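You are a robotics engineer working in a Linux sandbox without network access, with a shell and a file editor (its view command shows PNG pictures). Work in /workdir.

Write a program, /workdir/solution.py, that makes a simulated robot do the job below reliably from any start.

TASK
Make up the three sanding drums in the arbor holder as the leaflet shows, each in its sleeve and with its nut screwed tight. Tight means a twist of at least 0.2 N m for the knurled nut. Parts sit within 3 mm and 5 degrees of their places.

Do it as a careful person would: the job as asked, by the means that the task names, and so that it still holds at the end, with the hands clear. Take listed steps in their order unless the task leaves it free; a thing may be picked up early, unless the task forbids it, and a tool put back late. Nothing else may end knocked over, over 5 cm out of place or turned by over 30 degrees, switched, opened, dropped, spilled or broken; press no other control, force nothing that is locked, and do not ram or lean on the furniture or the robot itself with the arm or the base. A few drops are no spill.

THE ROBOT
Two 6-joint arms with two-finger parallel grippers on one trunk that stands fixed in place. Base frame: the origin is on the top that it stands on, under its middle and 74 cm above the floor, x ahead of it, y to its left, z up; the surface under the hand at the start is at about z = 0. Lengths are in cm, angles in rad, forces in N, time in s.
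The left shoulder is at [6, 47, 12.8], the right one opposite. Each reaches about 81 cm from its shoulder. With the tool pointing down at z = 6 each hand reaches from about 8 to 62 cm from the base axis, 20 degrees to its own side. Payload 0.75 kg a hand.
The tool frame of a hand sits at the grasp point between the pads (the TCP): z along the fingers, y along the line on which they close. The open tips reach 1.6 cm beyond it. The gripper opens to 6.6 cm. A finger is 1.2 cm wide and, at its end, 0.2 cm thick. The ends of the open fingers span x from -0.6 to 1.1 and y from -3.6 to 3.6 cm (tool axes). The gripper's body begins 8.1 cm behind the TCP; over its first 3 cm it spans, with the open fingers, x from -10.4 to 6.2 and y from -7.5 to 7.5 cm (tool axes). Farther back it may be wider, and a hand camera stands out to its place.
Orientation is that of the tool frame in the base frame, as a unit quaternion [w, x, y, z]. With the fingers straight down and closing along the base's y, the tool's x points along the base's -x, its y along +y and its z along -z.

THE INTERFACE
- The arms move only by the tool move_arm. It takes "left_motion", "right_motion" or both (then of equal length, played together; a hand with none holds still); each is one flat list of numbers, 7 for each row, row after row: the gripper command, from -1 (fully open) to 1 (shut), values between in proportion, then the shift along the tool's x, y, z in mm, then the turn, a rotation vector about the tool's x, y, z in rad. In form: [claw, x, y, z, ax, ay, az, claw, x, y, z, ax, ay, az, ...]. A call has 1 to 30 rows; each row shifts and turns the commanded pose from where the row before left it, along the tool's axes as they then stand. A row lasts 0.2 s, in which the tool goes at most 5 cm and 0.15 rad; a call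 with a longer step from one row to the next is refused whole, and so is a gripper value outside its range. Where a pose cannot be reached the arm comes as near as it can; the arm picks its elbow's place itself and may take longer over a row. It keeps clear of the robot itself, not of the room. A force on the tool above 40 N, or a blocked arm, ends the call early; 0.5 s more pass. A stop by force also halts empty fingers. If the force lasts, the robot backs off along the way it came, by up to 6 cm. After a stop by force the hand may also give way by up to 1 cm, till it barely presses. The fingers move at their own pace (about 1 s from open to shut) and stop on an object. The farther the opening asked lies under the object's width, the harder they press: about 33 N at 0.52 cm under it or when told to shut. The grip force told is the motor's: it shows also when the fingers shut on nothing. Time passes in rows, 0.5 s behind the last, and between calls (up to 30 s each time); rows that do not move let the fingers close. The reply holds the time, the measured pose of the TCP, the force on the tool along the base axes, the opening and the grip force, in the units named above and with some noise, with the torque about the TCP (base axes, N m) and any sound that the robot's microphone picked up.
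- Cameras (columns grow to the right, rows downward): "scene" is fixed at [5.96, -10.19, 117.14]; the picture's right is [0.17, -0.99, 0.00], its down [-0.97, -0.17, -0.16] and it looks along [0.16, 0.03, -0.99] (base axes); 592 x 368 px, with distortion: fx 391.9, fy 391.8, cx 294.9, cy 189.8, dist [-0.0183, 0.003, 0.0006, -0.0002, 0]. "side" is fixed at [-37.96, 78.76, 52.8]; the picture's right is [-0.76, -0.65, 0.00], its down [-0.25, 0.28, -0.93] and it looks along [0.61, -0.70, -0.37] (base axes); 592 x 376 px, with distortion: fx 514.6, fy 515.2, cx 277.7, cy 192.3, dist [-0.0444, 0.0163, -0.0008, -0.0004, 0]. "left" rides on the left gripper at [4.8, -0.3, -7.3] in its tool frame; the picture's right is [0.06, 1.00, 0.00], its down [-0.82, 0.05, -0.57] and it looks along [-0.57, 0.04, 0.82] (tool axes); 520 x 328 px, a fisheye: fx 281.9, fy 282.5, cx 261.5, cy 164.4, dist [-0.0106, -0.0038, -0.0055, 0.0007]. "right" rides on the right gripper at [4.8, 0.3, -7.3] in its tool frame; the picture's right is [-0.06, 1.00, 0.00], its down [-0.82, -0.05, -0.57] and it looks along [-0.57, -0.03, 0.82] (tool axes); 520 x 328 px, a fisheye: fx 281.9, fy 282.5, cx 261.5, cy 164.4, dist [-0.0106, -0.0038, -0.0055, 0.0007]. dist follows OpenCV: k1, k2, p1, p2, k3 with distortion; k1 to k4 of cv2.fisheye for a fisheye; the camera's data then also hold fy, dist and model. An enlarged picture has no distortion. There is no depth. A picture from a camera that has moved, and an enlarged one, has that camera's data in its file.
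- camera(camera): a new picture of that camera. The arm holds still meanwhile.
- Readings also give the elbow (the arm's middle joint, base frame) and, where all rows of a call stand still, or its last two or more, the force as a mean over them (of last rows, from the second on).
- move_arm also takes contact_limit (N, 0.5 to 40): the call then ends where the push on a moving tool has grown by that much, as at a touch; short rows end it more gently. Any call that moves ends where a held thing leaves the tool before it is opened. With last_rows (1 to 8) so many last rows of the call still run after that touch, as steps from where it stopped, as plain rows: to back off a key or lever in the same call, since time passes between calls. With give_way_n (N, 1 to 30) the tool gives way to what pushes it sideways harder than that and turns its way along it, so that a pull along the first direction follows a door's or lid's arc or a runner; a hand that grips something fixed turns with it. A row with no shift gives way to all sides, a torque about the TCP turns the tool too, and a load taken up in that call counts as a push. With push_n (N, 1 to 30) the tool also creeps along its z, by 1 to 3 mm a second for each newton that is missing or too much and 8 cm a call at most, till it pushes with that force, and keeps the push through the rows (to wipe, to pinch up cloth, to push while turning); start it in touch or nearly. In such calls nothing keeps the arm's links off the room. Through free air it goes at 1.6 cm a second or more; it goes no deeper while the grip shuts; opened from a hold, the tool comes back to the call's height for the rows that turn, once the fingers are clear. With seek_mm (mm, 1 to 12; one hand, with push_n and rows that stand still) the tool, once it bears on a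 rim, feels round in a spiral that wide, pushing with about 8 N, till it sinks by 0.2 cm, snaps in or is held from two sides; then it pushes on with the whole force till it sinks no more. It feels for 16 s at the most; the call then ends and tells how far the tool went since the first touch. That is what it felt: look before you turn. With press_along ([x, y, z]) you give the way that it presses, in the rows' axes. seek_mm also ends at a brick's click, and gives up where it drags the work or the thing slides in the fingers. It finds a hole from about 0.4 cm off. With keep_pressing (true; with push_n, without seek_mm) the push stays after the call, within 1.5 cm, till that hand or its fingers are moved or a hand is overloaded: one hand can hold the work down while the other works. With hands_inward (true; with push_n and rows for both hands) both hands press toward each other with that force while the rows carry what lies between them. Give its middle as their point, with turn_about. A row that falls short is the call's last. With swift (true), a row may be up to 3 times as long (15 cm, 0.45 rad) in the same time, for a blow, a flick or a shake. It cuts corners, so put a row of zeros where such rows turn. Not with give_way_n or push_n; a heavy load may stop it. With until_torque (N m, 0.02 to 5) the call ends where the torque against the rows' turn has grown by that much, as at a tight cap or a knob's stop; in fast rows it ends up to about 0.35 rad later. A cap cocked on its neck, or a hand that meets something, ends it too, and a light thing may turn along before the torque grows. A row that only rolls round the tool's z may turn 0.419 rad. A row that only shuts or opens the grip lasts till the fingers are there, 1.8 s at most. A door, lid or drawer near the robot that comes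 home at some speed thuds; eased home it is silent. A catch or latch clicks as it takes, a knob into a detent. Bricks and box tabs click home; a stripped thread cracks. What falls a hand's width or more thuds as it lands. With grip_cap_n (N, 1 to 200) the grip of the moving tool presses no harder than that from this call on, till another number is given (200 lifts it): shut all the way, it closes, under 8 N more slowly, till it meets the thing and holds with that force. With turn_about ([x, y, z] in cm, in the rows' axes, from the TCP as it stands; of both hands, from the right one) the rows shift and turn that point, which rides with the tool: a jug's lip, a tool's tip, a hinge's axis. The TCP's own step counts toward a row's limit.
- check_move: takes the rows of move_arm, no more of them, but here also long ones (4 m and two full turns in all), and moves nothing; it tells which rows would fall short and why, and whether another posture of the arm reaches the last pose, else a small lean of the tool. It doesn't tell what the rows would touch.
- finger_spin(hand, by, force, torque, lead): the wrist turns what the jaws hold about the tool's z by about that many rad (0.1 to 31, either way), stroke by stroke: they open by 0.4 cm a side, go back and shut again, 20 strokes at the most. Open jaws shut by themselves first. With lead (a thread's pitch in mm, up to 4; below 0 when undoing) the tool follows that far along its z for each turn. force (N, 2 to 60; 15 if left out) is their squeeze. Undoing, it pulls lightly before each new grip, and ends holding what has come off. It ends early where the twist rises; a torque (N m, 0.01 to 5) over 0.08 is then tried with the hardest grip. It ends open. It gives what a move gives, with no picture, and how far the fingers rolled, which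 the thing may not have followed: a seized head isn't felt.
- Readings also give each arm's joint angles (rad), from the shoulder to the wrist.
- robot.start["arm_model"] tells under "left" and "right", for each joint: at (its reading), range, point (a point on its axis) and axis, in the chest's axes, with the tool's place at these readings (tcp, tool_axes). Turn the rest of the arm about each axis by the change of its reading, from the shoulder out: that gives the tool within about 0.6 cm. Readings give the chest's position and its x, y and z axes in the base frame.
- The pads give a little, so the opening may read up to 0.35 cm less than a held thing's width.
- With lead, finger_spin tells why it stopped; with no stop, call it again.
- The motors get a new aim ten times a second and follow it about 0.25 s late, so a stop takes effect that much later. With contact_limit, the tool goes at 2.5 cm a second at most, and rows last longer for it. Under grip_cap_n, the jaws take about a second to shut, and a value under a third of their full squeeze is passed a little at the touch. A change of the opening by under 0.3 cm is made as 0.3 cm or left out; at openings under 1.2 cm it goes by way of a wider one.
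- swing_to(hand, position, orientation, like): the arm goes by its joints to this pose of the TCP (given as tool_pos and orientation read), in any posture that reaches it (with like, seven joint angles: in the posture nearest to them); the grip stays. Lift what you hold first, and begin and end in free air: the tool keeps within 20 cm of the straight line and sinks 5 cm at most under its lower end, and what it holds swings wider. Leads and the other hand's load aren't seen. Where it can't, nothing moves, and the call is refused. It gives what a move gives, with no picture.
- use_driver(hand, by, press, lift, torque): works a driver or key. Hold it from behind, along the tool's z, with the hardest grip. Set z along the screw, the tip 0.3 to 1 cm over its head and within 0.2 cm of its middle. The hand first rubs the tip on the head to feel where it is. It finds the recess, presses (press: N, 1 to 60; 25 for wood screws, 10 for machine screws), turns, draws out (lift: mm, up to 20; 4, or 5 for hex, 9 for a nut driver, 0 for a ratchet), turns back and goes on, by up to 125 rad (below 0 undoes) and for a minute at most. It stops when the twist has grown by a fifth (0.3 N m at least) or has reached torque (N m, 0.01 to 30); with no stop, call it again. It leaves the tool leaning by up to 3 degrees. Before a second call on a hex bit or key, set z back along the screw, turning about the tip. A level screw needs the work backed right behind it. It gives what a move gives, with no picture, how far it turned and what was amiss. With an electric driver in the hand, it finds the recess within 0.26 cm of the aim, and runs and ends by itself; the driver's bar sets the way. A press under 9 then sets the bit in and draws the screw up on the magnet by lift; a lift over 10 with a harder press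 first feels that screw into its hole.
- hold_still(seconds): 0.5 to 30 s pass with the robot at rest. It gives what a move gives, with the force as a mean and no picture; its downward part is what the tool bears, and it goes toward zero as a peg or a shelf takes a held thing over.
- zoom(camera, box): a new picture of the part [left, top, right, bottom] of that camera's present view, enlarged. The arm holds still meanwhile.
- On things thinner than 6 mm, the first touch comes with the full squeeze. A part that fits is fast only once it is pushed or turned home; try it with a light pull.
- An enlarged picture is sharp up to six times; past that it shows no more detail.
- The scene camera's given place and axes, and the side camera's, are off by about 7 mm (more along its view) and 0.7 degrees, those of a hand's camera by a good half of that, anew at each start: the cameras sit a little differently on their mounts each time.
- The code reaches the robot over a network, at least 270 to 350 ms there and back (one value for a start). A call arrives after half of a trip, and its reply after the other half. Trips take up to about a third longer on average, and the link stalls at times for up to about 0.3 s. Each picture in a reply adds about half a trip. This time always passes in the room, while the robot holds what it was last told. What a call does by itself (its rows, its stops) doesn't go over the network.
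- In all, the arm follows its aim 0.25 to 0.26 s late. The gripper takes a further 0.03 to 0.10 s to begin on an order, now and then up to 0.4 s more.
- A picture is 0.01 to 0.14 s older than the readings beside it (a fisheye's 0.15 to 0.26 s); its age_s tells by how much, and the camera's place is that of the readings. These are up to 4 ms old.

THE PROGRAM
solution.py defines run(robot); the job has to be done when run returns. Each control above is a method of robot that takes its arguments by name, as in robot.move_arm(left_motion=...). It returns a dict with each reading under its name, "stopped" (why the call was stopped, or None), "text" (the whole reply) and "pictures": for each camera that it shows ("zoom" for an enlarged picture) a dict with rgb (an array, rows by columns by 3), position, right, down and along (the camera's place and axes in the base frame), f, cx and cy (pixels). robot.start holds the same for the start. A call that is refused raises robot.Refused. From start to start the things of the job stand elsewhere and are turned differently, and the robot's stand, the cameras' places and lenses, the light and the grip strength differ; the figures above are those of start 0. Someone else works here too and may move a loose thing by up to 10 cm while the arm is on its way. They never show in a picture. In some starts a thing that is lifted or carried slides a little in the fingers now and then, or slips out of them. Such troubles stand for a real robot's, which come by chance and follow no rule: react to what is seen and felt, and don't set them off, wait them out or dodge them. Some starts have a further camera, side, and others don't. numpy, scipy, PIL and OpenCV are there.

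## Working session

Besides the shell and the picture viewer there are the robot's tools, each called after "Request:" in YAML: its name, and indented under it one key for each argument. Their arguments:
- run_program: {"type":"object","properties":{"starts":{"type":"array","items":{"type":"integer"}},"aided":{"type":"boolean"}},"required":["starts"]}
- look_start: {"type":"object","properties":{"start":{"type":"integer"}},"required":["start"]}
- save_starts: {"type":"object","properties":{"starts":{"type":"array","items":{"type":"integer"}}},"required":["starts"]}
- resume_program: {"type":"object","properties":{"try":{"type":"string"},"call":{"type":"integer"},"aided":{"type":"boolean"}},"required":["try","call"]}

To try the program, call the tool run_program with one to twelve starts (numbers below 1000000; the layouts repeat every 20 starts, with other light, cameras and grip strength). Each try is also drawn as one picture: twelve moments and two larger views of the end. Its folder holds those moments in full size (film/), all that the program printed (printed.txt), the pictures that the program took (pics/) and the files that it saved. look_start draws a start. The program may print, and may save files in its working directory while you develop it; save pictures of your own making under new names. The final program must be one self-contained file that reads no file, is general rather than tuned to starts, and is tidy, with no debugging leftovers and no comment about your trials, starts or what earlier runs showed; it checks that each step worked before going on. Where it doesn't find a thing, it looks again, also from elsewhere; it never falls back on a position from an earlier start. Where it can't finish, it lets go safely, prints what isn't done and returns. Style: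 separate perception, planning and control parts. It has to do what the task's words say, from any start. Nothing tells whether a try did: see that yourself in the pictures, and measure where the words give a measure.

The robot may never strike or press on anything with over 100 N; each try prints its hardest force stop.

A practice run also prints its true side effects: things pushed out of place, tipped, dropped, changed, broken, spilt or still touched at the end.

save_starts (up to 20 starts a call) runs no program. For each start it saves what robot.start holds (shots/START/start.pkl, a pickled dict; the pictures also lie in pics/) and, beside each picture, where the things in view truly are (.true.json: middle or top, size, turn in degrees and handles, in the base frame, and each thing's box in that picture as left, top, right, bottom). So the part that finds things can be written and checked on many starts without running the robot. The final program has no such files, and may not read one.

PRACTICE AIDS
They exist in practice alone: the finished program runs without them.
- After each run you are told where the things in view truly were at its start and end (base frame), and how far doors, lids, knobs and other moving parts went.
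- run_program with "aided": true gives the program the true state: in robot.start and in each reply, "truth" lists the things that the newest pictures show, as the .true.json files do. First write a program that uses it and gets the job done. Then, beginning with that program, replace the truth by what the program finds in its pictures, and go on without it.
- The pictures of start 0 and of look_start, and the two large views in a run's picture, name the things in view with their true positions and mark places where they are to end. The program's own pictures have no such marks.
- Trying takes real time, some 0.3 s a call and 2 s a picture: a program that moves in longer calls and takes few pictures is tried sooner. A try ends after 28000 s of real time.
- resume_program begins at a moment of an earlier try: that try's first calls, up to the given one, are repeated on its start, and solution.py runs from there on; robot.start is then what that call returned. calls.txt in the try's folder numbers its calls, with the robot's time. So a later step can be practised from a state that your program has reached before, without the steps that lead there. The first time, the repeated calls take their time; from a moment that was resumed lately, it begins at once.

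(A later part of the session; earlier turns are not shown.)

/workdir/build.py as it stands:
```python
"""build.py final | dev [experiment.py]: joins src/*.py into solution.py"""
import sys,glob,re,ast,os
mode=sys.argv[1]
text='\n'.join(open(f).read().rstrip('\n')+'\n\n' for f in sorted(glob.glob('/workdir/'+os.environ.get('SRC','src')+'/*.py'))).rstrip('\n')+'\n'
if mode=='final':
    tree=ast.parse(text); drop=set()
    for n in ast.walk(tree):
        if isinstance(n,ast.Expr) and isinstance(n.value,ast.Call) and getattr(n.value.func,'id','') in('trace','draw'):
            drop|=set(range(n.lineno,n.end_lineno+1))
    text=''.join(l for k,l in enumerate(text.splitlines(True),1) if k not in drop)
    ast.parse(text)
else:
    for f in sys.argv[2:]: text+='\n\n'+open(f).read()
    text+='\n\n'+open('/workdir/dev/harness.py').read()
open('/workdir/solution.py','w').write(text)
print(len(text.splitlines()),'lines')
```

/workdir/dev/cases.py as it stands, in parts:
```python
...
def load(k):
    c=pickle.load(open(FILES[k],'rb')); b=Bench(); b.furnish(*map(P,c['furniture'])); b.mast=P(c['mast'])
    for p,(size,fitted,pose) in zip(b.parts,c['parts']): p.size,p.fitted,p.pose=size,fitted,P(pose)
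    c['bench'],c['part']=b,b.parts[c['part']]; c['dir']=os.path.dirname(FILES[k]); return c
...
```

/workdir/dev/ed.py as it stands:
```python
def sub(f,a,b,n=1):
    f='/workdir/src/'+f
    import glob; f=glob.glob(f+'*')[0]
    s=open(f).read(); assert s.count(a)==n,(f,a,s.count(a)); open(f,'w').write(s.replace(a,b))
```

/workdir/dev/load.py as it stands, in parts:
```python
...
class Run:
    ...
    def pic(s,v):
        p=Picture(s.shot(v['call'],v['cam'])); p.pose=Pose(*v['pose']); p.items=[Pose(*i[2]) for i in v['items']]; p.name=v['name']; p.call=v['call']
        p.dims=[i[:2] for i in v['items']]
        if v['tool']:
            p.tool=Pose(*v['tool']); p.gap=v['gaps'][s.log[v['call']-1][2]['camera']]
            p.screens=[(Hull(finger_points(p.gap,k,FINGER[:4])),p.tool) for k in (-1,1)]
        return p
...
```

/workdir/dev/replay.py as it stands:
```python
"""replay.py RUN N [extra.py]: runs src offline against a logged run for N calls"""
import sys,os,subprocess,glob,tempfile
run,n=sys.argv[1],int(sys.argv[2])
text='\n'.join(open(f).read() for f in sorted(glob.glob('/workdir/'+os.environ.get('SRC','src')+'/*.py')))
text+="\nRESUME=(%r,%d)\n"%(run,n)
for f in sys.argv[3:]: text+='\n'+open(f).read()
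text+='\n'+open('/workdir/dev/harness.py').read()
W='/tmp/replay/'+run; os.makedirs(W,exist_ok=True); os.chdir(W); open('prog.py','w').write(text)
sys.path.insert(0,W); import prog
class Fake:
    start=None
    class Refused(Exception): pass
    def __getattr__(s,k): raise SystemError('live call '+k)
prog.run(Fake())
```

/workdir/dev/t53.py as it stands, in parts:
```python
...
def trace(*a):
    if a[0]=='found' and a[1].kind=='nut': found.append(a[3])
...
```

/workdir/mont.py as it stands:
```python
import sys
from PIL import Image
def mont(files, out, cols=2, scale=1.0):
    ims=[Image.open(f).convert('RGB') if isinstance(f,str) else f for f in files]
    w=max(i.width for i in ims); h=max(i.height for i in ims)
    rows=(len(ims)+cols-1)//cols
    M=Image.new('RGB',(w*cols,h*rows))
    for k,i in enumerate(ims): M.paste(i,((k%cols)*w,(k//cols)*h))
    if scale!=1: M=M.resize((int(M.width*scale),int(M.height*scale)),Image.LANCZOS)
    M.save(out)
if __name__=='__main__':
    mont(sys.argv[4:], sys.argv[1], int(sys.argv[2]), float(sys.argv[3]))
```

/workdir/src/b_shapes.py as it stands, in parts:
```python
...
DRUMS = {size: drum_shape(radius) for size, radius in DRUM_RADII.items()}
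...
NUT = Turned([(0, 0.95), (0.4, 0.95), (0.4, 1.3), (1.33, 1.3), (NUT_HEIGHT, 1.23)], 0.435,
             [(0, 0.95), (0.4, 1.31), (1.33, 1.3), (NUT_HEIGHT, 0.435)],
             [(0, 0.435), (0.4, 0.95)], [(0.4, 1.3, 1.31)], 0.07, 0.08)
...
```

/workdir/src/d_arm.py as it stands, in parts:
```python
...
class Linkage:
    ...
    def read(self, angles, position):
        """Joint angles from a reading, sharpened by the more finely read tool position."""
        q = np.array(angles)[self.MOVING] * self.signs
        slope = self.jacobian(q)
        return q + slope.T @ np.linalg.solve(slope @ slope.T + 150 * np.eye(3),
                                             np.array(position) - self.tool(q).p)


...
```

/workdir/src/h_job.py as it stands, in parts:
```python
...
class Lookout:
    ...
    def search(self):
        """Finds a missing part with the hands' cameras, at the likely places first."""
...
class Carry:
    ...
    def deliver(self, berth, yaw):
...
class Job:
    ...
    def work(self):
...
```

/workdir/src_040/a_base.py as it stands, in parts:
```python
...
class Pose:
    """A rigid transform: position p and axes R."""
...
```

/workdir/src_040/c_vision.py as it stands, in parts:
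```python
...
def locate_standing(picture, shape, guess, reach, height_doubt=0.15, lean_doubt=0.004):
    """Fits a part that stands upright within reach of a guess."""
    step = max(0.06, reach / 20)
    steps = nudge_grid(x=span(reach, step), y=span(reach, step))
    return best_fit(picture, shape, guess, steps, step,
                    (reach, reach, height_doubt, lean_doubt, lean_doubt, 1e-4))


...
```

```bash
cd /workdir && PYTHONPATH=dev python3 - <<'EOF'
from ed import sub
sub('h_', '''            carry.deliver(errand.berth, errand.yaw)
        except Trouble:
''', '''            carry.deliver(errand.berth, errand.yaw)
        except Exception:
''')
sub('h_', '''    def work(self):
        troubles = 0
''', '''    def work(self):
        """Goes on step by step; whatever goes wrong in one, the hands let go and withdraw before the next."""
        troubles = 0
''')
sub('h_', '''            except Trouble as trouble:
                trace('TROUBLE', trouble)
''', '''            except Impasse:
                raise
            except Exception as trouble:
                trace('TROUBLE', trouble, '' if isinstance(trouble, Trouble) else 'CRASH ' + _tb.format_exc())
''')
EOF
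sed -i "s/raise SystemError('live call '+k)/raise SystemExit('live call '+k)/" dev/replay.py
grep -ln SystemError dev/*.py; python3 build.py dev && python3 dev/lint.py | grep -v "unused local" | head; cat o.sh sum.sh
```

```text
dev/p1.py
dev/p2.py
dev/p3.py
dev/p4.py
dev/p5.py
dev/p6.py
dev/p7.py
dev/p8.py
dev/x10.py
dev/x11.py
dev/x16.py
dev/x17.py
dev/x9.py
2476 lines
undefined RESUME in draw
undefined RESUME in __init__
stored, never read: {'last', 'truth', 'lastcam'}
unknown attrs: {'max', 'zoom', 'copy', 'T', 'move_arm', 'swing_to', 'items', 'append'}
long lines: [1829, 2027, 2195, 2422, 2437, 2445, 2454, 2461, 2476]
#!/bin/bash
# o.sh start [run]: newest log of a start
d=$(ls -d /workdir/runs/${2:-*}_start$1 | tail -1); sed 's/  */ /g; s/\[ /[/g; s/ \]/]/g' $d/out.txt
#!/bin/bash
# sum.sh RUN: short summary of each start of a run
for d in /workdir/runs/$1_start*; do echo "== $(basename $d)"; sed 's/  */ /g; s/\[ /[/g; s/ \]/]/g' $d/out.txt | grep "TROUBLE\|MISSED\|SCREWED\|STOPPED\|END\|Error\|REFUSED" | cut -c1-${2:-130} | head -${3:-12}; done
```

Request:
run_program:
  starts: [91,95,97,98,99,100,101,102,103,104,105,106]
  aided: true

```text
start 91: the program ran to its end; ended at 1784 s after 1206 calls; force stops 0; side effects: none; picture: runs/041_start91/film.png
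truly, at the start (base frame, cm): arbor middle [25.5, 17.0, 5.0], turned -90.0 degrees; small rubber drum middle [24.1, 28.0, 2.7], turned -58.0 degrees; small sanding sleeve middle [47.9, -9.5, 2.5], turned 2.0 degrees; arbor middle [25.5, 11.5, 5.0], turned -73.0 degrees; medium rubber drum middle [49.4, 6.1, 2.7], turned -117.0 degrees; medium sanding sleeve middle [25.1, -10.1, 2.5], turned 30.0 degrees; arbor middle [25.5, 6.0, 5.0], turned -56.0 degrees; large rubber drum middle [54.3, 25.3, 2.7], turned 91.0 degrees; large sanding sleeve middle [12.7, -15.7, 2.5], turned 64.0 degrees; knurled nut middle [19.6, -3.5, 0.7], turned 114.0 degrees; knurled nut middle [45.5, -0.6, 0.7], turned -147.0 degrees; knurled nut middle [33.8, -36.3, 0.7], turned -6.0 degrees; leaflet middle [64.2, -3.5, 13.3], turned -89.0 degrees
truly, at the end (base frame, cm): arbor middle [37.6, 8.5, 5.4], turned -147.0 degrees; small rubber drum middle [37.6, 8.4, 6.1], turned -125.0 degrees; small sanding sleeve middle [37.6, 8.4, 6.2], turned -88.0 degrees; arbor middle [37.6, -1.0, 5.4], turned -93.0 degrees; medium rubber drum middle [37.6, -1.0, 6.1], turned 161.0 degrees; medium sanding sleeve middle [37.6, -0.9, 6.2], turned -43.0 degrees; arbor middle [37.6, -10.5, 5.4], turned -94.0 degrees; large rubber drum middle [37.5, -10.5, 6.1], turned 49.0 degrees; large sanding sleeve middle [37.5, -10.5, 6.2], turned 28.0 degrees; knurled nut middle [37.6, -10.5, 9.5], turned 77.0 degrees; knurled nut middle [37.6, 8.5, 9.5], turned 127.0 degrees; knurled nut middle [37.6, -1.0, 9.5], turned -45.0 degrees; locker door middle [32.0, -91.2, 3.7], turned -93.0 degrees; locker door middle [13.0, -91.2, 3.7], turned -88.0 degrees
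The three sanding drums are made up.

start 95: the program ran to its end; ended at 2583 s after 1518 calls; force stops 0; side effects: none; picture: runs/041_start95/film.png
truly, at the start (base frame, cm): arbor middle [15.5, 12.0, 5.0], turned -90.0 degrees; small rubber drum middle [35.7, 5.2, 2.7], turned -135.0 degrees; small sanding sleeve middle [17.7, -29.7, 2.5], turned 32.0 degrees; arbor middle [15.5, 6.5, 5.0], turned -73.0 degrees; medium rubber drum middle [8.8, 13.7, 2.7], turned 68.0 degrees; medium sanding sleeve middle [6.4, -18.9, 2.5], turned 76.0 degrees; arbor middle [15.5, 1.0, 5.0], turned -56.0 degrees; large rubber drum middle [9.6, 29.9, 2.7], turned 96.0 degrees; large sanding sleeve middle [34.9, -33.9, 2.5], turned -112.0 degrees; knurled nut middle [39.3, -20.1, 0.7], turned -76.0 degrees; knurled nut middle [7.1, -5.3, 0.7], turned 34.0 degrees; knurled nut middle [39.5, -7.5, 0.7], turned -51.0 degrees; leaflet middle [53.2, -3.6, 13.3], turned -88.0 degrees
truly, at the end (base frame, cm): arbor middle [27.6, 3.5, 5.4], turned -96.0 degrees; small rubber drum middle [27.6, 3.5, 6.1], turned -109.0 degrees; small sanding sleeve middle [27.6, 3.5, 6.2], turned 31.0 degrees; arbor middle [27.6, -6.0, 5.4], turned -93.0 degrees; medium rubber drum middle [27.5, -6.0, 6.1], turned 79.0 degrees; medium sanding sleeve middle [27.6, -6.0, 6.2], turned 43.0 degrees; arbor middle [27.6, -15.5, 5.4], turned -91.0 degrees; large rubber drum middle [27.6, -15.5, 6.1], turned -19.0 degrees; large sanding sleeve middle [27.6, -15.6, 6.2], turned -86.0 degrees; knurled nut middle [27.6, 3.5, 9.5], turned -148.0 degrees; knurled nut middle [27.6, -6.0, 9.5], turned 89.0 degrees; knurled nut middle [27.6, -15.5, 9.5], turned -148.0 degrees;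 locker door middle [22.0, -96.2, 3.7], turned -93.0 degrees
Mishap: the right arm stopped in row 5 (right hand): the held thing left the tool; the commanded pose is now the measured one.
Mishap: the right arm stopped in row 5 (right hand): the held thing left the tool; the commanded pose is now the measured one.
The three sanding drums are made up.

start 97: the program ran to its end; ended at 1734 s after 1168 calls; force stops 0; side effects: none; picture: runs/041_start97/film.png
truly, at the start (base frame, cm): arbor middle [25.5, 12.0, 5.0], turned -90.0 degrees; small rubber drum middle [42.2, 20.2, 2.7], turned 102.0 degrees; small sanding sleeve middle [25.4, -26.6, 2.5], turned 1.0 degrees; arbor middle [25.5, 6.5, 5.0], turned -73.0 degrees; medium rubber drum middle [19.6, 22.7, 2.7], turned 103.0 degrees; medium sanding sleeve middle [32.1, -47.0, 2.5], turned 43.0 degrees; arbor middle [25.5, 1.0, 5.0], turned -56.0 degrees; large rubber drum middle [27.5, -15.0, 2.7], turned -94.0 degrees; large sanding sleeve middle [48.4, -8.9, 2.5], turned 109.0 degrees; knurled nut middle [15.6, -3.5, 0.7], turned 84.0 degrees; knurled nut middle [21.1, -5.6, 0.7], turned -91.0 degrees; knurled nut middle [36.0, -36.4, 0.7], turned -23.0 degrees; leaflet middle [64.6, -2.3, 13.3], turned -91.0 degrees
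truly, at the end (base frame, cm): arbor middle [37.6, 3.5, 5.4], turned -93.0 degrees; small rubber drum middle [37.6, 3.5, 6.1], turned 76.0 degrees; small sanding sleeve middle [37.6, 3.5, 6.2], turned 4.0 degrees; arbor middle [37.6, -6.0, 5.4], turned 148.0 degrees; medium rubber drum middle [37.6, -6.0, 6.1], turned 35.0 degrees; medium sanding sleeve middle [37.6, -6.0, 6.2], turned 29.0 degrees; arbor middle [37.6, -15.5, 5.4], turned -94.0 degrees; large rubber drum middle [37.6, -15.5, 6.1], turned -112.0 degrees; large sanding sleeve middle [37.5, -15.5, 6.2], turned 118.0 degrees; knurled nut middle [37.6, 3.5, 9.5], turned 99.0 degrees; knurled nut middle [37.6, -6.0, 9.5], turned 177.0 degrees; knurled nut middle [37.6, -15.5, 9.5], turned -14.0 degrees; locker door middle [32.0, -96.2, 3.7], turned -93.0 degrees; locker door middle [13.0, -96.2, 3.7], turned -88.0 degrees
The three sanding drums are made up.

start 98: the program ran to its end; ended at 1778 s after 1139 calls; force stops 0; side effects: none; picture: runs/041_start98/film.png
truly, at the start (base frame, cm): arbor middle [25.5, 22.0, 5.0], turned -90.0 degrees; small rubber drum middle [23.5, 41.4, 2.7], turned -178.0 degrees; small sanding sleeve middle [49.5, -28.6, 2.5], turned 66.0 degrees; arbor middle [25.5, 16.5, 5.0], turned -73.0 degrees; medium rubber drum middle [48.6, 10.4, 2.7], turned 79.0 degrees; medium sanding sleeve middle [41.5, -22.0, 2.5], turned -101.0 degrees; arbor middle [25.5, 11.0, 5.0], turned -56.0 degrees; large rubber drum middle [17.7, 35.0, 2.7], turned -2.0 degrees; large sanding sleeve middle [21.6, -13.6, 2.5], turned 31.0 degrees; knurled nut middle [26.7, -36.3, 0.7], turned -58.0 degrees; knurled nut middle [51.3, -3.5, 0.7], turned 118.0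 degrees; knurled nut middle [19.5, -20.9, 0.7], turned -160.0 degrees; leaflet middle [65.1, 4.7, 13.3], turned -91.0 degrees
truly, at the end (base frame, cm): arbor middle [37.6, -5.5, 5.4], turned -95.0 degrees; small rubber drum middle [37.6, 13.5, 6.1], turned -79.0 degrees; small sanding sleeve middle [37.5, 13.6, 6.2], turned 144.0 degrees; arbor middle [37.6, 13.5, 5.4], turned -91.0 degrees; medium rubber drum middle [37.5, 4.0, 6.1], turned 59.0 degrees; medium sanding sleeve middle [37.5, 4.0, 6.2], turned -86.0 degrees; arbor middle [37.6, 4.0, 5.4], turned -36.0 degrees; large rubber drum middle [37.6, -5.5, 6.1], turned 177.0 degrees; large sanding sleeve middle [37.5, -5.5, 6.2], turned 5.0 degrees; knurled nut middle [37.6, 4.0, 9.5], turned 1.0 degrees; knurled nut middle [37.6, 13.5, 9.5], turned 172.0 degrees; knurled nut middle [37.6, -5.5, 9.5], turned 179.0 degrees; locker door middle [32.0, -86.2, 3.7], turned -93.0 degrees; locker door middle [13.0, -86.2, 3.7], turned -88.0 degrees
The three sanding drums are made up.

start 99: the program ran to its end; ended at 2720 s after 1778 calls; force stops 0; side effects: none; picture: runs/041_start99/film.png
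truly, at the start (base frame, cm): arbor middle [25.5, 22.0, 5.0], turned -90.0 degrees; small rubber drum middle [22.2, 36.3, 2.7], turned 158.0 degrees; small sanding sleeve middle [32.3, -16.9, 2.5], turned -45.0 degrees; arbor middle [25.5, 16.5, 5.0], turned -73.0 degrees; medium rubber drum middle [43.0, 24.7, 2.7], turned -8.0 degrees; medium sanding sleeve middle [15.5, -20.9, 2.5], turned 113.0 degrees; arbor middle [25.5, 11.0, 5.0], turned -56.0 degrees; large rubber drum middle [38.8, 47.5, 2.7], turned 139.0 degrees; large sanding sleeve middle [44.3, -3.0, 2.5], turned 180.0 degrees; knurled nut middle [30.8, -35.1, 0.7], turned -82.0 degrees; knurled nut middle [25.4, -4.4, 0.7], turned -80.0 degrees; knurled nut middle [40.6, -24.0, 0.7], turned -127.0 degrees; leaflet middle [60.7, 4.4, 13.3], turned -96.0 degrees
truly, at the end (base frame, cm): arbor middle [37.6, -5.5, 5.4], turned -90.0 degrees; small rubber drum middle [37.6, 13.6, 6.1], turned -57.0 degrees; small sanding sleeve middle [37.6, 13.6, 6.2], turned -102.0 degrees; arbor middle [37.6, 13.5, 5.4], turned -152.0 degrees; medium rubber drum middle [37.6, 4.0, 6.1], turned -37.0 degrees; medium sanding sleeve middle [37.6, 4.0, 6.2], turned 102.0 degrees; arbor middle [37.6, 4.0, 5.4], turned -33.0 degrees; large rubber drum middle [37.6, -5.5, 6.1], turned 74.0 degrees; large sanding sleeve middle [37.6, -5.5, 6.2], turned -141.0 degrees; knurled nut middle [37.6, -5.5, 9.5], turned -61.0 degrees; knurled nut middle [37.6, 4.0, 9.5], turned -57.0 degrees; knurled nut middle [37.6, 13.5, 9.5], turned -133.0 degrees; locker door middle [32.0, -86.2, 3.7], turned -93.0 degrees; locker door middle [13.0, -86.2, 3.7], turned -88.0 degrees
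Mishap: the medium sleeve is not where it was.
Mishap: the left arm stopped in row 6 (left hand): the held thing left the tool; the commanded pose is now the measured one.
The three sanding drums are made up.

start 100: the program ran to its end; ended at 1839 s after 1194 calls; force stops 0; side effects: none; picture: runs/041_start100/film.png
truly, at the start (base frame, cm): arbor middle [10.5, 12.0, 5.0], turned -90.0 degrees; small rubber drum middle [25.3, 27.2, 2.7], turned 121.0 degrees; small sanding sleeve middle [31.2, -18.9, 2.5], turned 125.0 degrees; arbor middle [10.5, 6.5, 5.0], turned -73.0 degrees; medium rubber drum middle [31.8, 15.5, 2.7], turned -100.0 degrees; medium sanding sleeve middle [25.6, -42.7, 2.5], turned -9.0 degrees; arbor middle [10.5, 1.0, 5.0], turned -56.0 degrees; large rubber drum middle [32.5, 2.4, 2.7], turned 78.0 degrees; large sanding sleeve middle [0.7, -31.4, 2.5], turned 122.0 degrees; knurled nut middle [3.7, 14.9, 0.7], turned -139.0 degrees; knurled nut middle [36.1, -12.2, 0.7], turned 58.0 degrees; knurled nut middle [19.0, -26.4, 0.7], turned 21.0 degrees; leaflet middle [50.5, -1.2, 13.3], turned -92.0 degrees
truly, at the end (base frame, cm): arbor middle [22.6, -15.5, 5.4], turned -88.0 degrees; small rubber drum middle [22.6, 3.5, 6.1], turned 90.0 degrees; small sanding sleeve middle [22.6, 3.4, 6.2], turned 78.0 degrees; arbor middle [22.6, 3.5, 5.4], turned -33.0 degrees; medium rubber drum middle [22.6, -6.1, 6.1], turned -127.0 degrees; medium sanding sleeve middle [22.6, -6.1, 6.2], turned 30.0 degrees; arbor middle [22.6, -6.0, 5.4], turned -92.0 degrees; large rubber drum middle [22.6, -15.5, 6.1], turned 63.0 degrees; large sanding sleeve middle [22.6, -15.5, 6.2], turned -134.0 degrees; knurled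 nut middle [22.6, -6.0, 9.5], turned -147.0 degrees; knurled nut middle [22.6, -15.5, 9.5], turned -24.0 degrees; knurled nut middle [22.6, 3.5, 9.5], turned 53.0 degrees; locker door middle [17.0, -96.2, 3.7], turned -93.0 degrees
Mishap: the nut is not where it was.
The three sanding drums are made up.

start 101: the program ran to its end; ended at 1596 s after 1094 calls; force stops 0; side effects: none; picture: runs/041_start101/film.png
truly, at the start (base frame, cm): arbor middle [25.5, 17.0, 5.0], turned -90.0 degrees; small rubber drum middle [55.0, 28.5, 2.7], turned -80.0 degrees; small sanding sleeve middle [11.8, -21.3, 2.5], turned 37.0 degrees; arbor middle [25.5, 11.5, 5.0], turned -73.0 degrees; medium rubber drum middle [40.4, 26.4, 2.7], turned 144.0 degrees; medium sanding sleeve middle [51.0, -4.7, 2.5], turned -12.0 degrees; arbor middle [25.5, 6.0, 5.0], turned -56.0 degrees; large rubber drum middle [11.5, 10.8, 2.7], turned 90.0 degrees; large sanding sleeve middle [24.3, -7.1, 2.5], turned -40.0 degrees; knurled nut middle [34.1, 25.0, 0.7], turned 107.0 degrees; knurled nut middle [32.0, -18.9, 0.7], turned -166.0 degrees; knurled nut middle [25.9, -24.4, 0.7], turned 162.0 degrees
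truly, at the end (base frame, cm): arbor middle [37.6, 8.5, 5.4], turned -151.0 degrees; small rubber drum middle [37.6, 8.5, 6.1], turned -174.0 degrees; small sanding sleeve middle [37.6, 8.5, 6.2], turned -48.0 degrees; arbor middle [37.6, -1.0, 5.4], turned -36.0 degrees; medium rubber drum middle [37.6, -1.0, 6.2], turned 60.0 degrees; medium sanding sleeve middle [37.6, -1.0, 6.2], turned -13.0 degrees; arbor middle [37.6, -10.5, 5.4], turned -96.0 degrees; large rubber drum middle [37.6, -10.5, 6.2], turned 51.0 degrees; large sanding sleeve middle [37.5, -10.5, 6.2], turned -62.0 degrees; knurled nut middle [37.6, 8.5, 9.5], turned 21.0 degrees; knurled nut middle [37.6, -10.5, 9.5], turned 143.0 degrees; knurled nut middle [37.6, -1.0, 9.5], turned 163.0 degrees; locker door middle [32.0, -91.2, 3.7], turned -93.0 degrees; locker door middle [13.0, -91.2, 3.7], turned -88.0 degrees
The three sanding drums are made up.

start 102: the program ran to its end; ended at 2064 s after 1347 calls; force stops 0; side effects: none; picture: runs/041_start102/film.png
truly, at the start (base frame, cm): arbor middle [15.5, 12.0, 5.0], turned -90.0 degrees; small rubber drum middle [33.3, 13.5, 2.7], turned -2.0 degrees; small sanding sleeve middle [24.6, -29.0, 2.5], turned -120.0 degrees; arbor middle [15.5, 6.5, 5.0], turned -73.0 degrees; medium rubber drum middle [9.7, -7.7, 2.7], turned 91.0 degrees; medium sanding sleeve middle [2.4, -24.4, 2.5], turned -137.0 degrees; arbor middle [15.5, 1.0, 5.0], turned -56.0 degrees; large rubber drum middle [29.0, 20.5, 2.7], turned -39.0 degrees; large sanding sleeve middle [37.7, -17.5, 2.5], turned -156.0 degrees; knurled nut middle [40.8, -3.8, 0.7], turned -115.0 degrees; knurled nut middle [33.0, -24.8, 0.7], turned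 -144.0 degrees; knurled nut middle [19.4, -7.6, 0.7], turned 42.0 degrees; leaflet middle [54.5, -10.5, 13.3], turned -90.0 degrees
truly, at the end (base frame, cm): arbor middle [27.6, 3.5, 5.4], turned -97.0 degrees; small rubber drum middle [27.6, 3.5, 6.1], turned -21.0 degrees; small sanding sleeve middle [27.6, 3.5, 6.2], turned -121.0 degrees; arbor middle [27.6, -6.0, 5.4], turned 146.0 degrees; medium rubber drum middle [27.6, -6.0, 6.1], turned 3.0 degrees; medium sanding sleeve middle [27.6, -5.9, 6.2], turned 110.0 degrees; arbor middle [27.6, -15.5, 5.4], turned -94.0 degrees; large rubber drum middle [27.6, -15.5, 6.1], turned -9.0 degrees; large sanding sleeve middle [27.7, -15.5, 6.2], turned 176.0 degrees; knurled nut middle [27.6, -6.0, 9.5], turned 107.0 degrees; knurled nut middle [27.6, 3.5, 9.5], turned -74.0 degrees; knurled nut middle [27.6, -15.5, 9.5], turned -69.0 degrees; locker door middle [22.0, -96.2, 3.7], turned -93.0 degrees
The three sanding drums are made up.

start 103: the program ran to its end; ended at 1750 s after 1100 calls; force stops 0; side effects: none; picture: runs/041_start103/film.png
truly, at the start (base frame, cm): arbor middle [10.5, 12.0, 5.0], turned -90.0 degrees; small rubber drum middle [34.8, 13.9, 2.7], turned -171.0 degrees; small sanding sleeve middle [30.7, -11.4, 2.5], turned -8.0 degrees; arbor middle [10.5, 6.5, 5.0], turned -73.0 degrees; medium rubber drum middle [32.8, -0.3, 2.7], turned 108.0 degrees; medium sanding sleeve middle [7.8, -20.2, 2.5], turned -4.0 degrees; arbor middle [10.5, 1.0, 5.0], turned -56.0 degrees; large rubber drum middle [22.1, 22.8, 2.7], turned -167.0 degrees; large sanding sleeve middle [22.2, -28.5, 2.5], turned -10.0 degrees; knurled nut middle [26.0, 15.5, 0.7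], turned -146.0 degrees; knurled nut middle [9.1, -8.7, 0.7], turned 55.0 degrees; knurled nut middle [33.5, -22.9, 0.7], turned 95.0 degrees; leaflet middle [49.7, -5.7, 13.3], turned -95.0 degrees
truly, at the end (base frame, cm): arbor middle [22.6, -15.5, 5.4], turned -94.0 degrees; small rubber drum middle [22.6, 3.5, 6.1], turned 160.0 degrees; small sanding sleeve middle [22.6, 3.4, 6.2], turned -105.0 degrees; arbor middle [22.6, 3.5, 5.4], turned -32.0 degrees; medium rubber drum middle [22.6, -6.0, 6.2], turned 28.0 degrees; medium sanding sleeve middle [22.6, -6.1, 6.2], turned -86.0 degrees; arbor middle [22.6, -6.0, 5.4], turned -35.0 degrees; large rubber drum middle [22.6, -15.5, 6.1], turned 109.0 degrees; large sanding sleeve middle [22.5, -15.4, 6.2], turned -5.0 degrees; knurled nut middle [22.6, 3.5, 9.5], turned -169.0 degrees; knurled nut middle [22.6, -6.0, 9.5], turned -7.0 degrees; knurled nut middle [22.6, -15.5, 9.5], turned 60.0 degrees; locker door middle [17.0, -96.2, 3.7], turned -93.0 degrees
Mishap: the left arm stopped in row 5 (left hand): the held thing left the tool; the commanded pose is now the measured one.
The three sanding drums are made up.

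start 104: the program ran to its end; ended at 2307 s after 1530 calls; force stops 0; side effects: none; picture: runs/041_start104/film.png
truly, at the start (base frame, cm): arbor middle [25.5, 22.0, 5.0], turned -90.0 degrees; small rubber drum middle [23.8, 36.7, 2.7], turned -50.0 degrees; small sanding sleeve middle [48.9, -4.1, 2.5], turned -2.0 degrees; arbor middle [25.5, 16.5, 5.0], turned -73.0 degrees; medium rubber drum middle [46.7, 4.2, 2.7], turned -170.0 degrees; medium sanding sleeve middle [44.2, -25.9, 2.5], turned -111.0 degrees; arbor middle [25.5, 11.0, 5.0], turned -56.0 degrees; large rubber drum middle [38.7, 33.3, 2.7], turned 20.0 degrees; large sanding sleeve middle [35.6, -27.7, 2.5], turned 173.0 degrees; knurled nut middle [29.2, -27.7, 0.7], turned -163.0 degrees; knurled nut middle [23.1, 3.3, 0.7], turned 97.0 degrees; knurled nut middle [18.7, -13.0, 0.7], turned -55.0 degrees; leaflet middle [64.1, 3.0, 13.3], turned -92.0 degrees
truly, at the end (base frame, cm): arbor middle [37.6, 13.5, 5.4], turned -92.0 degrees; small rubber drum middle [37.6, 13.5, 6.1], turned -69.0 degrees; small sanding sleeve middle [37.6, 13.5, 6.2], turned 8.0 degrees; arbor middle [37.6, 4.0, 5.4], turned -94.0 degrees; medium rubber drum middle [37.6, 4.1, 6.2], turned 154.0 degrees; medium sanding sleeve middle [37.6, 4.1, 6.2], turned -96.0 degrees; arbor middle [37.6, -5.5, 5.4], turned -90.0 degrees; large rubber drum middle [37.6, -5.5, 6.1], turned -20.0 degrees; large sanding sleeve middle [37.6, -5.6, 6.2], turned 180.0 degrees; knurled nut middle [37.6, 13.5, 9.5], turned -97.0 degrees; knurled nut middle [37.6, 4.0, 9.5], turned 108.0 degrees; knurled nut middle [37.6, -5.5, 9.5], turned -81.0 degrees; locker door middle [32.0, -86.2, 3.7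], turned -93.0 degrees; locker door middle [13.0, -86.2, 3.7], turned -88.0 degrees
The three sanding drums are made up.

start 105: the program ran to its end; ended at 1634 s after 1069 calls; force stops 0; side effects: none; picture: runs/041_start105/film.png
truly, at the start (base frame, cm): arbor middle [10.5, 22.0, 5.0], turned -90.0 degrees; small rubber drum middle [9.9, 30.8, 2.7], turned -27.0 degrees; small sanding sleeve middle [33.1, -4.3, 2.5], turned 14.0 degrees; arbor middle [10.5, 16.5, 5.0], turned -73.0 degrees; medium rubber drum middle [30.4, 25.0, 2.7], turned -165.0 degrees; medium sanding sleeve middle [7.2, -8.3, 2.5], turned -84.0 degrees; arbor middle [10.5, 11.0, 5.0], turned -56.0 degrees; large rubber drum middle [34.9, 12.6, 2.7], turned -67.0 degrees; large sanding sleeve middle [11.6, 0.8, 2.5], turned 143.0 degrees; knurled nut middle [16.4, 27.5, 0.7], turned -37.0 degrees; knurled nut middle [27.5, -14.5, 0.7], turned -32.0 degrees; knurled nut middle [25.3, -23.8, 0.7], turned 42.0 degrees
truly, at the end (base frame, cm): arbor middle [22.6, 13.5, 5.4], turned 150.0 degrees; small rubber drum middle [22.6, 13.5, 6.1], turned 71.0 degrees; small sanding sleeve middle [22.5, 13.5, 6.2], turned -97.0 degrees; arbor middle [22.6, -5.5, 5.4], turned -36.0 degrees; medium rubber drum middle [22.6, 4.0, 6.2], turned 42.0 degrees; medium sanding sleeve middle [22.6, 4.0, 6.2], turned 119.0 degrees; arbor middle [22.6, 4.0, 5.4], turned 146.0 degrees; large rubber drum middle [22.6, -5.5, 6.1], turned -97.0 degrees; large sanding sleeve middle [22.6, -5.5, 6.2], turned -173.0 degrees; knurled nut middle [22.6, 13.5, 9.5], turned -170.0 degrees; knurled nut middle [22.6, -5.5, 9.5], turned -66.0 degrees; knurled nut middle [22.6, 4.0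, 9.5], turned -74.0 degrees; locker door middle [17.0, -86.2, 3.7], turned -93.0 degrees; stile middle [33.0, -95.9, 0.9], turned 1.0 degrees; locker door middle [-2.0, -86.2, 3.7], turned -88.0 degrees
The three sanding drums are made up.

start 106: the program ran to its end; ended at 1600 s after 1050 calls; force stops 0; side effects: none; picture: runs/041_start106/film.png
truly, at the start (base frame, cm): arbor middle [15.5, 22.0, 5.0], turned -90.0 degrees; small rubber drum middle [33.8, 24.9, 2.7], turned -153.0 degrees; small sanding sleeve middle [6.1, 7.3, 2.5], turned -178.0 degrees; arbor middle [15.5, 16.5, 5.0], turned -73.0 degrees; medium rubber drum middle [33.0, 35.0, 2.7], turned -95.0 degrees; medium sanding sleeve middle [35.2, 0.4, 2.5], turned 33.0 degrees; arbor middle [15.5, 11.0, 5.0], turned -56.0 degrees; large rubber drum middle [23.6, 26.2, 2.7], turned 89.0 degrees; large sanding sleeve middle [12.6, -27.0, 2.5], turned 71.0 degrees; knurled nut middle [31.2, -18.9, 0.7], turned -60.0 degrees; knurled nut middle [17.9, 1.4, 0.7], turned 103.0 degrees; knurled nut middle [27.0, -28.0, 0.7], turned 19.0 degrees; leaflet middle [51.8, 2.1, 13.3], turned -89.0 degrees
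truly, at the end (base frame, cm): arbor middle [27.6, 13.5, 5.4], turned 89.0 degrees; small rubber drum middle [27.5, 13.5, 6.1], turned -96.0 degrees; small sanding sleeve middle [27.5, 13.5, 6.2], turned 49.0 degrees; arbor middle [27.6, -5.5, 5.4], turned -90.0 degrees; medium rubber drum middle [27.6, 4.1, 6.2], turned 154.0 degrees; medium sanding sleeve middle [27.6, 4.1, 6.2], turned 62.0 degrees; arbor middle [27.6, 4.0, 5.4], turned -156.0 degrees; large rubber drum middle [27.6, -5.5, 6.1], turned 68.0 degrees; large sanding sleeve middle [27.6, -5.6, 6.2], turned 59.0 degrees; knurled nut middle [27.6, 4.0, 9.5], turned -120.0 degrees; knurled nut middle [27.6, 13.5, 9.5], turned 20.0 degrees; knurled nut middle [27.6, -5.5, 9.5], turned 18.0 degrees; locker door middle [22.0, -86.2, 3.7], turned -93.0 degrees; locker door middle [3.0, -86.2, 3.7], turned -88.0 degrees; stile middle [38.0, -95.9, 0.9], turned 2.0 degrees
Mishap: the nut is not where it was.
The three sanding drums are made up.
```

```bash
cd /workdir && cp -r src src_041 && ./sum.sh 041 170 14 | grep -v "END real"
```

```text
== 041_start100
[94 180s] MISSED 2.103
[110 197s] MISSED 2.090
[122 212s] MISSED 2.386
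[443 717s] TROUBLE the nut is not where it was 
[698 1111s] SCREWED [0.28 0.29 0.29 0.3] [-0.03 -0.08 0.]
[916 1419s] SCREWED [0.32 0.33 0.44] [-0.07 -0.08 -0.07]
[1191 1830s] SCREWED [0.2 0.24 0.25 0.26 0.27 0.28 0.33] [-0.02 -0.03 -0.03]
== 041_start101
[632 960s] SCREWED [0.28 0.29 0.31 0.33] [-0.06 -0.09 -0.09]
[841 1247s] SCREWED [0.35 0.38 0.41] [-0.09 -0.14 -0.14]
[1092 1590s] SCREWED [0.21 0.25 0.27 0.28 0.31] [-0.04 -0.08 -0.03]
== 041_start102
[701 1118s] SCREWED [0.15 0.18 0.21 0.23 0.23 0.24 0.24 0.28 0.28] [0.02 -0.01 0.01]
[1103 1699s] SCREWED [0.19 0.19 0.2 0.2 0.21 0.21 0.22 0.23 0.23 0.23 0.25 0.28 0.28] [0.02 0.03 0.01]
[1345 2056s] SCREWED [0.25 0.34 0.37] [-0.43 -0.44 -0.46]
== 041_start103
[591 963s] SCREWED [0.3 0.32 0.32] [-0.19 -0.17 -0.2]
[602 990s] STOPPED move_arm stopped in row 5 (left hand): the held thing left the tool; the commanded pose is now the measured one
[603 990s] TROUBLE the left arm stopped in row 5 (left hand): the held thing left the tool; the commanded pose is now the measured one 
[849 1373s] SCREWED [0.29 0.3 0.33] [-0.07 -0.11 -0.08]
[1098 1742s] SCREWED [0.23 0.26 0.26 0.26 0.3 0.3] [-0.01 0.01 -0.03]
== 041_start104
[867 1331s] SCREWED [0.11 0.14 0.15 0.15 0.17 0.17 0.17 0.18 0.18 0.19 0.2 0.22 0.22 0.22 0.22 0.22 0.24 0.24] [-0.02 -0.01 -0.03]
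[1262 1903s] SCREWED [0.18 0.19 0.19 0.2 0.21 0.21 0.21 0.25 0.25 0.26 0.27] [-0.54 -0.36 -0.36]
[1528 2301s] SCREWED [0.24 0.25 0.25 0.28 0.31] [0.01 0.02 0.06]
== 041_start105
[563 900s] SCREWED [0.27 0.31 0.32] [-0.03 -0.02 -0.04]
[766 1199s] SCREWED [0.24 0.25 0.29 0.3] [0.09 0.05 0.07]
[1067 1626s] SCREWED [0.24 0.25 0.26 0.26 0.27 0.31 0.31] [-0.25 -0.24 -0.22]
== 041_start106
[606 951s] SCREWED [0.25 0.28 0.29 0.32] [0.02 0.02 0.01]
[793 1227s] SCREWED [0.22 0.3 0.32] [0.12 0.09 0.09]
[802 1242s] TROUBLE the nut is not where it was 
[1047 1590s] SCREWED [0.28 0.3 0.31] [-0.21 -0.19 -0.21]
== 041_start91
[703 1062s] SCREWED [0.19 0.21 0.24 0.24 0.24 0.26 0.27 0.28] [-0.09 -0.05 -0.07]
[914 1358s] SCREWED [0.29 0.3 0.35] [-0.1 -0.13 -0.13]
[1204 1777s] SCREWED [0.21 0.21 0.23 0.24 0.28 0.32] [-0.05 -0.03 -0.02]
== 041_start95
[376 640s] STOPPED move_arm stopped in row 5 (right hand): the held thing left the tool; the commanded pose is now the measured one
[377 640s] TROUBLE the right arm stopped in row 5 (right hand): the held thing left the tool; the commanded pose is now the measured one 
[480 954s] STOPPED move_arm stopped in row 5 (right hand): the held thing left the tool; the commanded pose is now the measured one
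[481 954s] TROUBLE the right arm stopped in row 5 (right hand): the held thing left the tool; the commanded pose is now the measured one 
[945 1777s] SCREWED [0.19 0.19 0.19 0.2 0.22 0.22 0.22 0.23 0.23 0.25 0.28 0.29] [0.01 0.04 -0.]
[1214 2147s] SCREWED [0.23 0.26 0.26 0.28 0.32] [-0.21 -0.24 -0.17]
[1515 2574s] SCREWED [0. 0.2 0.22 0.22 0.26 0.28 0.28] [-0.02 -0.01 -0.01]
== 041_start97
[617 946s] SCREWED [0.21 0.24 0.26 0.28 0.29] [-0.01 -0.03 0.01]
[950 1420s] SCREWED [0.22 0.23 0.24 0.25 0.26 0.26 0.26 0.26 0.27] [-0.18 -0.15 -0.15]
[1166 1726s] SCREWED [0.29 0.29 0.31] [-0.17 -0.15 -0.17]
== 041_start98
[440 750s] MISSED 0.427
[649 1032s] SCREWED [0.28 0.3 0.34] [-0.11 -0.1 -0.15]
[900 1425s] SCREWED [0.16 0.26 0.26 0.31 0.33] [0.04 -0.03 0.04]
[1137 1772s] SCREWED [0.29 0.29 0.36] [-0.04 -0.03 -0.02]
== 041_start99
[340 579s] TROUBLE the medium sleeve is not where it was 
[433 746s] STOPPED move_arm stopped in row 6 (left hand): the held thing left the tool; the commanded pose is now the measured one
[434 746s] TROUBLE the left arm stopped in row 6 (left hand): the held thing left the tool; the commanded pose is now the measured one 
[904 1447s] SCREWED [0.14 0.15 0.16 0.17 0.21 0.22 0.22 0.23 0.23 0.23 0.23 0.24 0.24 0.25] [-0.07 -0.07 -0.08]
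[1284 1999s] SCREWED [0.06 0.17 0.17 0.18 0.2 0.22 0.23 0.23 0.23 0.26 0.27] [-0.15 -0.1 -0.15]
[1776 2714s] SCREWED [0.16 0.18 0.19 0.19 0.2 0.2 0.2 0.21 0.21 0.22 0.22 0.22 0.22 0.23 0.23 0.23 0.28] [-0.03 -0.01 -0.03]
```

```bash
cd /workdir && ./o.sh 102 041 | grep " nut \[" | tail -16 | cut -c1-130; ls runs/041_start102/v*spun* | tail -3; ./o.sh 104 041 | grep " nut \[\|tighten" | sed -n 26,60p | cut -c1-130; python3 mont.py /tmp/m.png 2 1 $(ls runs/041_start102/v*spun* | sort -t_ -k3 -n | tail -2)
```

```text
[1146 1787s] hold nut [-0.09 0.03 -0.01 0.13 0.32 0.] 162 164 0.988 gap 2.500
[1154 1795s] hold nut [-0.12 -0.01 -0.14 -0.01 -0.2 -0.] 155 164 0.945 gap 2.500
[1160 1805s] seated large nut [0.07 -1.33 0.14 -0.43 0.08 -0.] 217 235
[1165 1816s] nut [-1.19 -1.33 5.32] 0.003 0.898 tool [1.63 0.91 63.86] idle 0.070
[1169 1820s] nut [-1.33 -1.07 5.69] 0.014 0.850 tool [-3.21 -2.43 26.68] idle 0.030
[1181 1838s] nut [-1.61 -0.94 5.02] 0.019 0.851 tool [-4.56 -2.54 26.2] idle -0.060
[1191 1855s] nut [-1.74 -0.6 3.9] 0.024 0.813 tool [-3.13 -1.67 26.33] idle 0.010
[1202 1872s] nut [-1.53 -1.23 2.5] 0.009 0.770 tool [-3.3 -2.44 25.38] idle 0.000
[1216 1892s] nut [-1.27 -1.54 1.8] 0.015 0.838 tool [-4.44 -2.25 22.63] idle -0.080
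[1239 1921s] nut [-1.28 -1.46 0.85] 0.016 0.847 tool [-3.44 -2.34 22.07] idle 0.010
[1265 1952s] nut [-1.53 -1.32 -0.21] 0.010 0.783 tool [-4.04 -2.79 21.25] idle -0.030
[1288 1980s] nut [-3.64 -2.53 -4.27] 0.014 0.897 tool [-2.79 -2.2 20.26] idle 0.070
[1308 2007s] nut [-1.46 -1.22 -1.54] 0.009 0.863 tool [-0.71 -0.67 51.8] idle 0.020
[1312 2012s] nut [-4. -2.14 -4.42] 0.011 0.922 tool [-2.96 -1.92 19.15] idle 0.050
[1328 2034s] nut [-1.54 -1.61 -2.19] 0.019 0.886 tool [-1.44 0.26 51.97] idle 0.040
[1333 2040s] nut [-3.91 -2.52 -4.61] 0.020 0.948 tool [-4.67 -1.65 19.09] idle 0.060
runs/041_start102/v975_146_spun.jpg
runs/041_start102/v982_147_spun.jpg
runs/041_start102/v997_148_spun.jpg
[648 1011s] nut [-1.34 0.43 -0.33] 0.012 0.923 tool [-1.53 3. 21.14] idle 0.010
[661 1033s] nut [-1.69 0.58 -0.05] 0.020 0.923 tool [-0.28 -3. 57.49] idle 0.070
[667 1039s] nut [-1.73 0.29 -0.21] 0.007 0.923 tool [-1.81 3.42 21.97] idle 0.020
[680 1060s] nut [-1.61 0.59 0.] 0.019 0.902 tool [-0.62 -2.93 57.18] idle 0.040
[686 1067s] nut [-1.27 0.17 -0.05] 0.002 0.932 tool [-1.3 2.83 21.7] idle 0.000
[699 1088s] nut [-1.49 0.28 -0.18] 0.013 0.919 tool [-0.49 -3.15 61.31] idle 0.020
[703 1093s] nut [-1.15 0.47 -0.44] 0.011 0.936 tool [-0.92 4.11 21.54] idle -0.040
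[716 1114s] nut [-1.42 0.59 -0.31] 0.015 0.940 tool [-1.13 -2.54 60.03] idle 0.010
[719 1117s] nut [-1.58 0.33 -0.45] 0.004 0.927 tool [-1.72 4.1 20.88] idle -0.030
[732 1139s] nut [-2.11 0.7 -0.16] 0.016 0.898 tool [-0.64 -2.91 57.19] idle 0.050
[737 1144s] nut [-1.8 0.17 0.12] 0.004 0.919 tool [-2.64 3.36 18.77] idle -0.030
[750 1165s] nut [-1.57 0.71 -0.42] 0.016 0.928 tool [-0.93 -2.95 57.72] idle 0.040
[758 1174s] nut [-1.47 -0.02 0.09] 0.003 0.932 tool [-1.28 4.15 18.41] idle 0.020
[771 1195s] nut [-1.45 0.56 -0.23] 0.014 0.915 tool [-2.18 -3.1 59.03] idle -0.020
[783 1208s] nut [-1.31 0.53 -0.38] 0.011 0.936 tool [-1.59 4.34 18.84] idle -0.050
[796 1229s] nut [-1.36 0.46 -0.4] 0.015 0.928 tool [-2.07 -1.63 57.55] idle 0.040
[804 1237s] nut [-1.18 0.37 0.05] 0.007 0.923 tool [-1. 3.61 20.68] idle 0.030
[817 1259s] nut [-1.52 0.5 -0.38] 0.013 0.936 tool [-2.29 -0.84 58.27] idle 0.050
[822 1264s] nut [-1.78 0.46 -0.21] 0.010 0.910 tool [-2.19 2.57 20.48] idle 0.030
[835 1285s] nut [-1.69 0.73 -0.23] 0.013 0.928 tool [-1.92 -2.81 62.75] idle 0.040
[840 1291s] nut [-1.37 0.43 -0.1] 0.004 0.910 tool [-1.3 4.22 19.88] idle 0.010
[852 1311s] nut [-1.17 0.64 -0.13] 0.015 0.911 tool [-2.25 -2.7 57.08] idle 0.040
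[859 1319s] nut [-1.01 0.46 -0.31] 0.011 0.923 tool [-1.24 4.52 20.53] idle 0.020
[880 1365s] hold nut [0.01 0.68 -0.28 0.05 -0.23 0.] 170 175 0.971 gap 2.530
[882 1369s] hold nut [-0.11 0.04 0.04 0.14 0.34 0.] 171 176 0.972 gap 2.530
[893 1381s] hold nut [-0.35 -0.01 0.16 0.1 2.33 0.] 164 168 0.976 gap 2.510
[899 1391s] seated large nut [0.69 -1.25 -1.15 -0.62 -0.05 0.] 216 234
[899 1391s] ===== tighten large nut right
[904 1402s] nut [-0.43 -1.58 4.1] 0.012 0.830 tool [1.54 -0.38 61.33] idle 0.070
[908 1407s] nut [-0.26 -1.27 4.83] 0.009 0.828 tool [-4.09 -3.21 25.15] idle 0.050
[919 1425s] nut [-0.57 -1.87 3.88] 0.024 0.872 tool [-2.1 -3.52 25.36] idle 0.020
[933 1446s] nut [-0.43 -2.02 2.53] 0.018 0.769 tool [-2.08 -2.12 25.77] idle -0.030
[947 1466s] nut [-0.95 -1.34 1.74] 0.012 0.790 tool [-3.17 -2.71 22.88] idle -0.040
[977 1502s] nut [-0.7 -1.66 0.77] 0.013 0.778 tool [-4.28 -1.46 21.04] idle -0.050
[1004 1535s] nut [-0.46 -1.74 -0.28] 0.027 0.833 tool [-2.65 -3.69 21.73] idle -0.020
```

View /tmp/m.png

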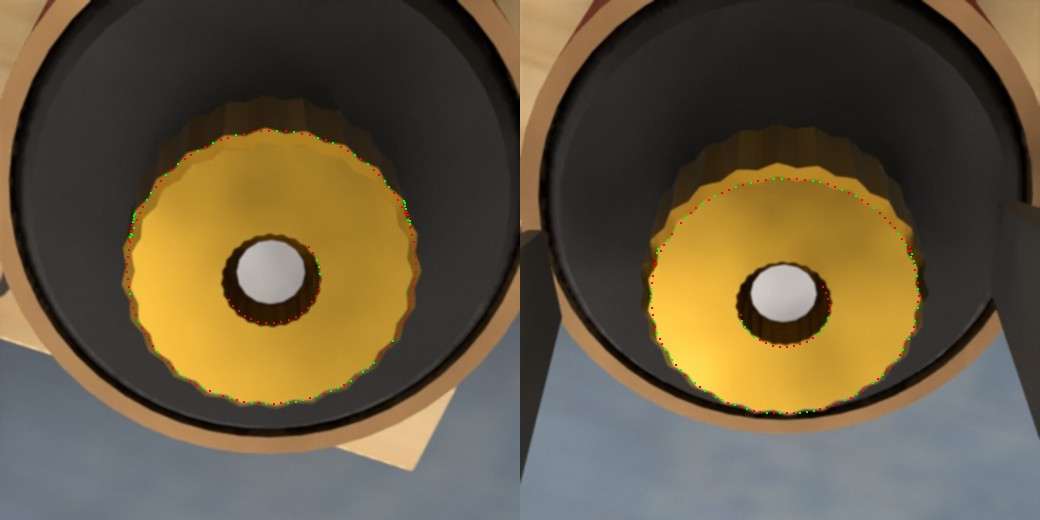

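```bash
cd /workdir && cat > dev/t54.py <<'EOF'
exec(open('/workdir/dev/load.py').read())
import copy
cv2.setNumThreads(1)
def mk(r):
    a=copy.copy(NUT); a.rings=[(0,0.95),(0.4,1.31),*r,(1.4,0.435)]; return a
M=[mk([(1.4,1.23)]),mk([(1.33,1.3)]),mk([(1.33,1.3),(1.4,1.23)])]
rows=[]
for d in sorted(glob.glob('/workdir/runs/%s_*'%sys.argv[1])):
    r=Run(d.split('/')[-1])
    vs=[v for v in r.views if v['name']=='spun']
    groups=[]
    for v in vs:
        p=v['items'][0][2][0]
        if groups and np.linalg.norm(groups[-1][-1]['items'][0][2][0][:2]-p[:2])<1: groups[-1].append(v)
        else: groups.append([v])
    for g in groups:
        far=[v for v in g[-6:] if v['tool'][0][2]>12.5]
        xy=np.median([v['items'][0][2][0][:2] for v in g[:6]],axis=0)
        for v in g[-2:]:
            p=r.pic(v); p.screens.append((DRUMS['small'],Pose((*xy,3.46))))
            row=[]
            for s in M:
                pose=Pose((*xy,8.76))
                for _ in range(3): pose=locate_standing(p,s,pose,0.25,0.3,0.02).pose
                row.append(pose.p[2]-8.76)
            rows.append(row)
A=np.array(rows)*10; print(len(A)); print(' mean',A.mean(0)); print(' sd  ',A.std(0)); print(' min ',A.min(0)); print(' max ',A.max(0))
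EOF
python3 dev/t54.py 041 & python3 dev/t54.py 040; wait
python3 - <<'EOF'
import glob,re,numpy as np
for run in ('040','041'):
    S=[];H=[];T=[]
    for f in glob.glob(f'/workdir/runs/{run}_*/out.txt'):
        for l in open(f):
            if re.search(r'\] sight nut <',l):
                m=re.search(r'<\[(.*?)\]',l); p=[float(x) for x in m.group(1).split()]
                if abs(p[2])<1: S.append(p[2]*10)
            m=re.search(r'hold nut \[(.*?)\]',l)
            if m: H.append([float(x) for x in m.group(1).split()])
            m=re.search(r'seated \w+ nut \[(.*?)\]',l)
            if m: T.append([float(x) for x in m.group(1).split()])
    print(run,'sight',len(S),np.percentile(S,[0,5,50,95,100]).round(1),'hold z',np.percentile(np.array(H)[:,2],[0,5,50,95,100]).round(1),'seated',np.percentile(np.array(T)[:,2],[0,5,50,95,100]).round(1))
EOF
```

```text
70
 mean [ 0.52 -0.22  0.23]
 sd   [0.69 0.75 0.59]
 min  [-0.91 -2.05 -1.22]
 max  [2.03 0.98 1.42]
72
 mean [ 0.48 -0.32  0.17]
 sd   [0.75 0.94 0.66]
 min  [-0.82 -4.5  -1.05]
 max  [1.86 0.89 1.26]
040 sight 106 [-0.8 -0.5  0.7  6.   8. ] hold z [-3.7 -1.1  0.   0.8  2.8] seated [-0.6 -0.4  0.8  1.8  2.4]
041 sight 104 [-2.9 -1.7 -0.2  0.5  1.1] hold z [-0.6 -0.3  0.1  0.8  5.4] seated [-2.2 -1.2 -0.4  0.5  0.6]
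```

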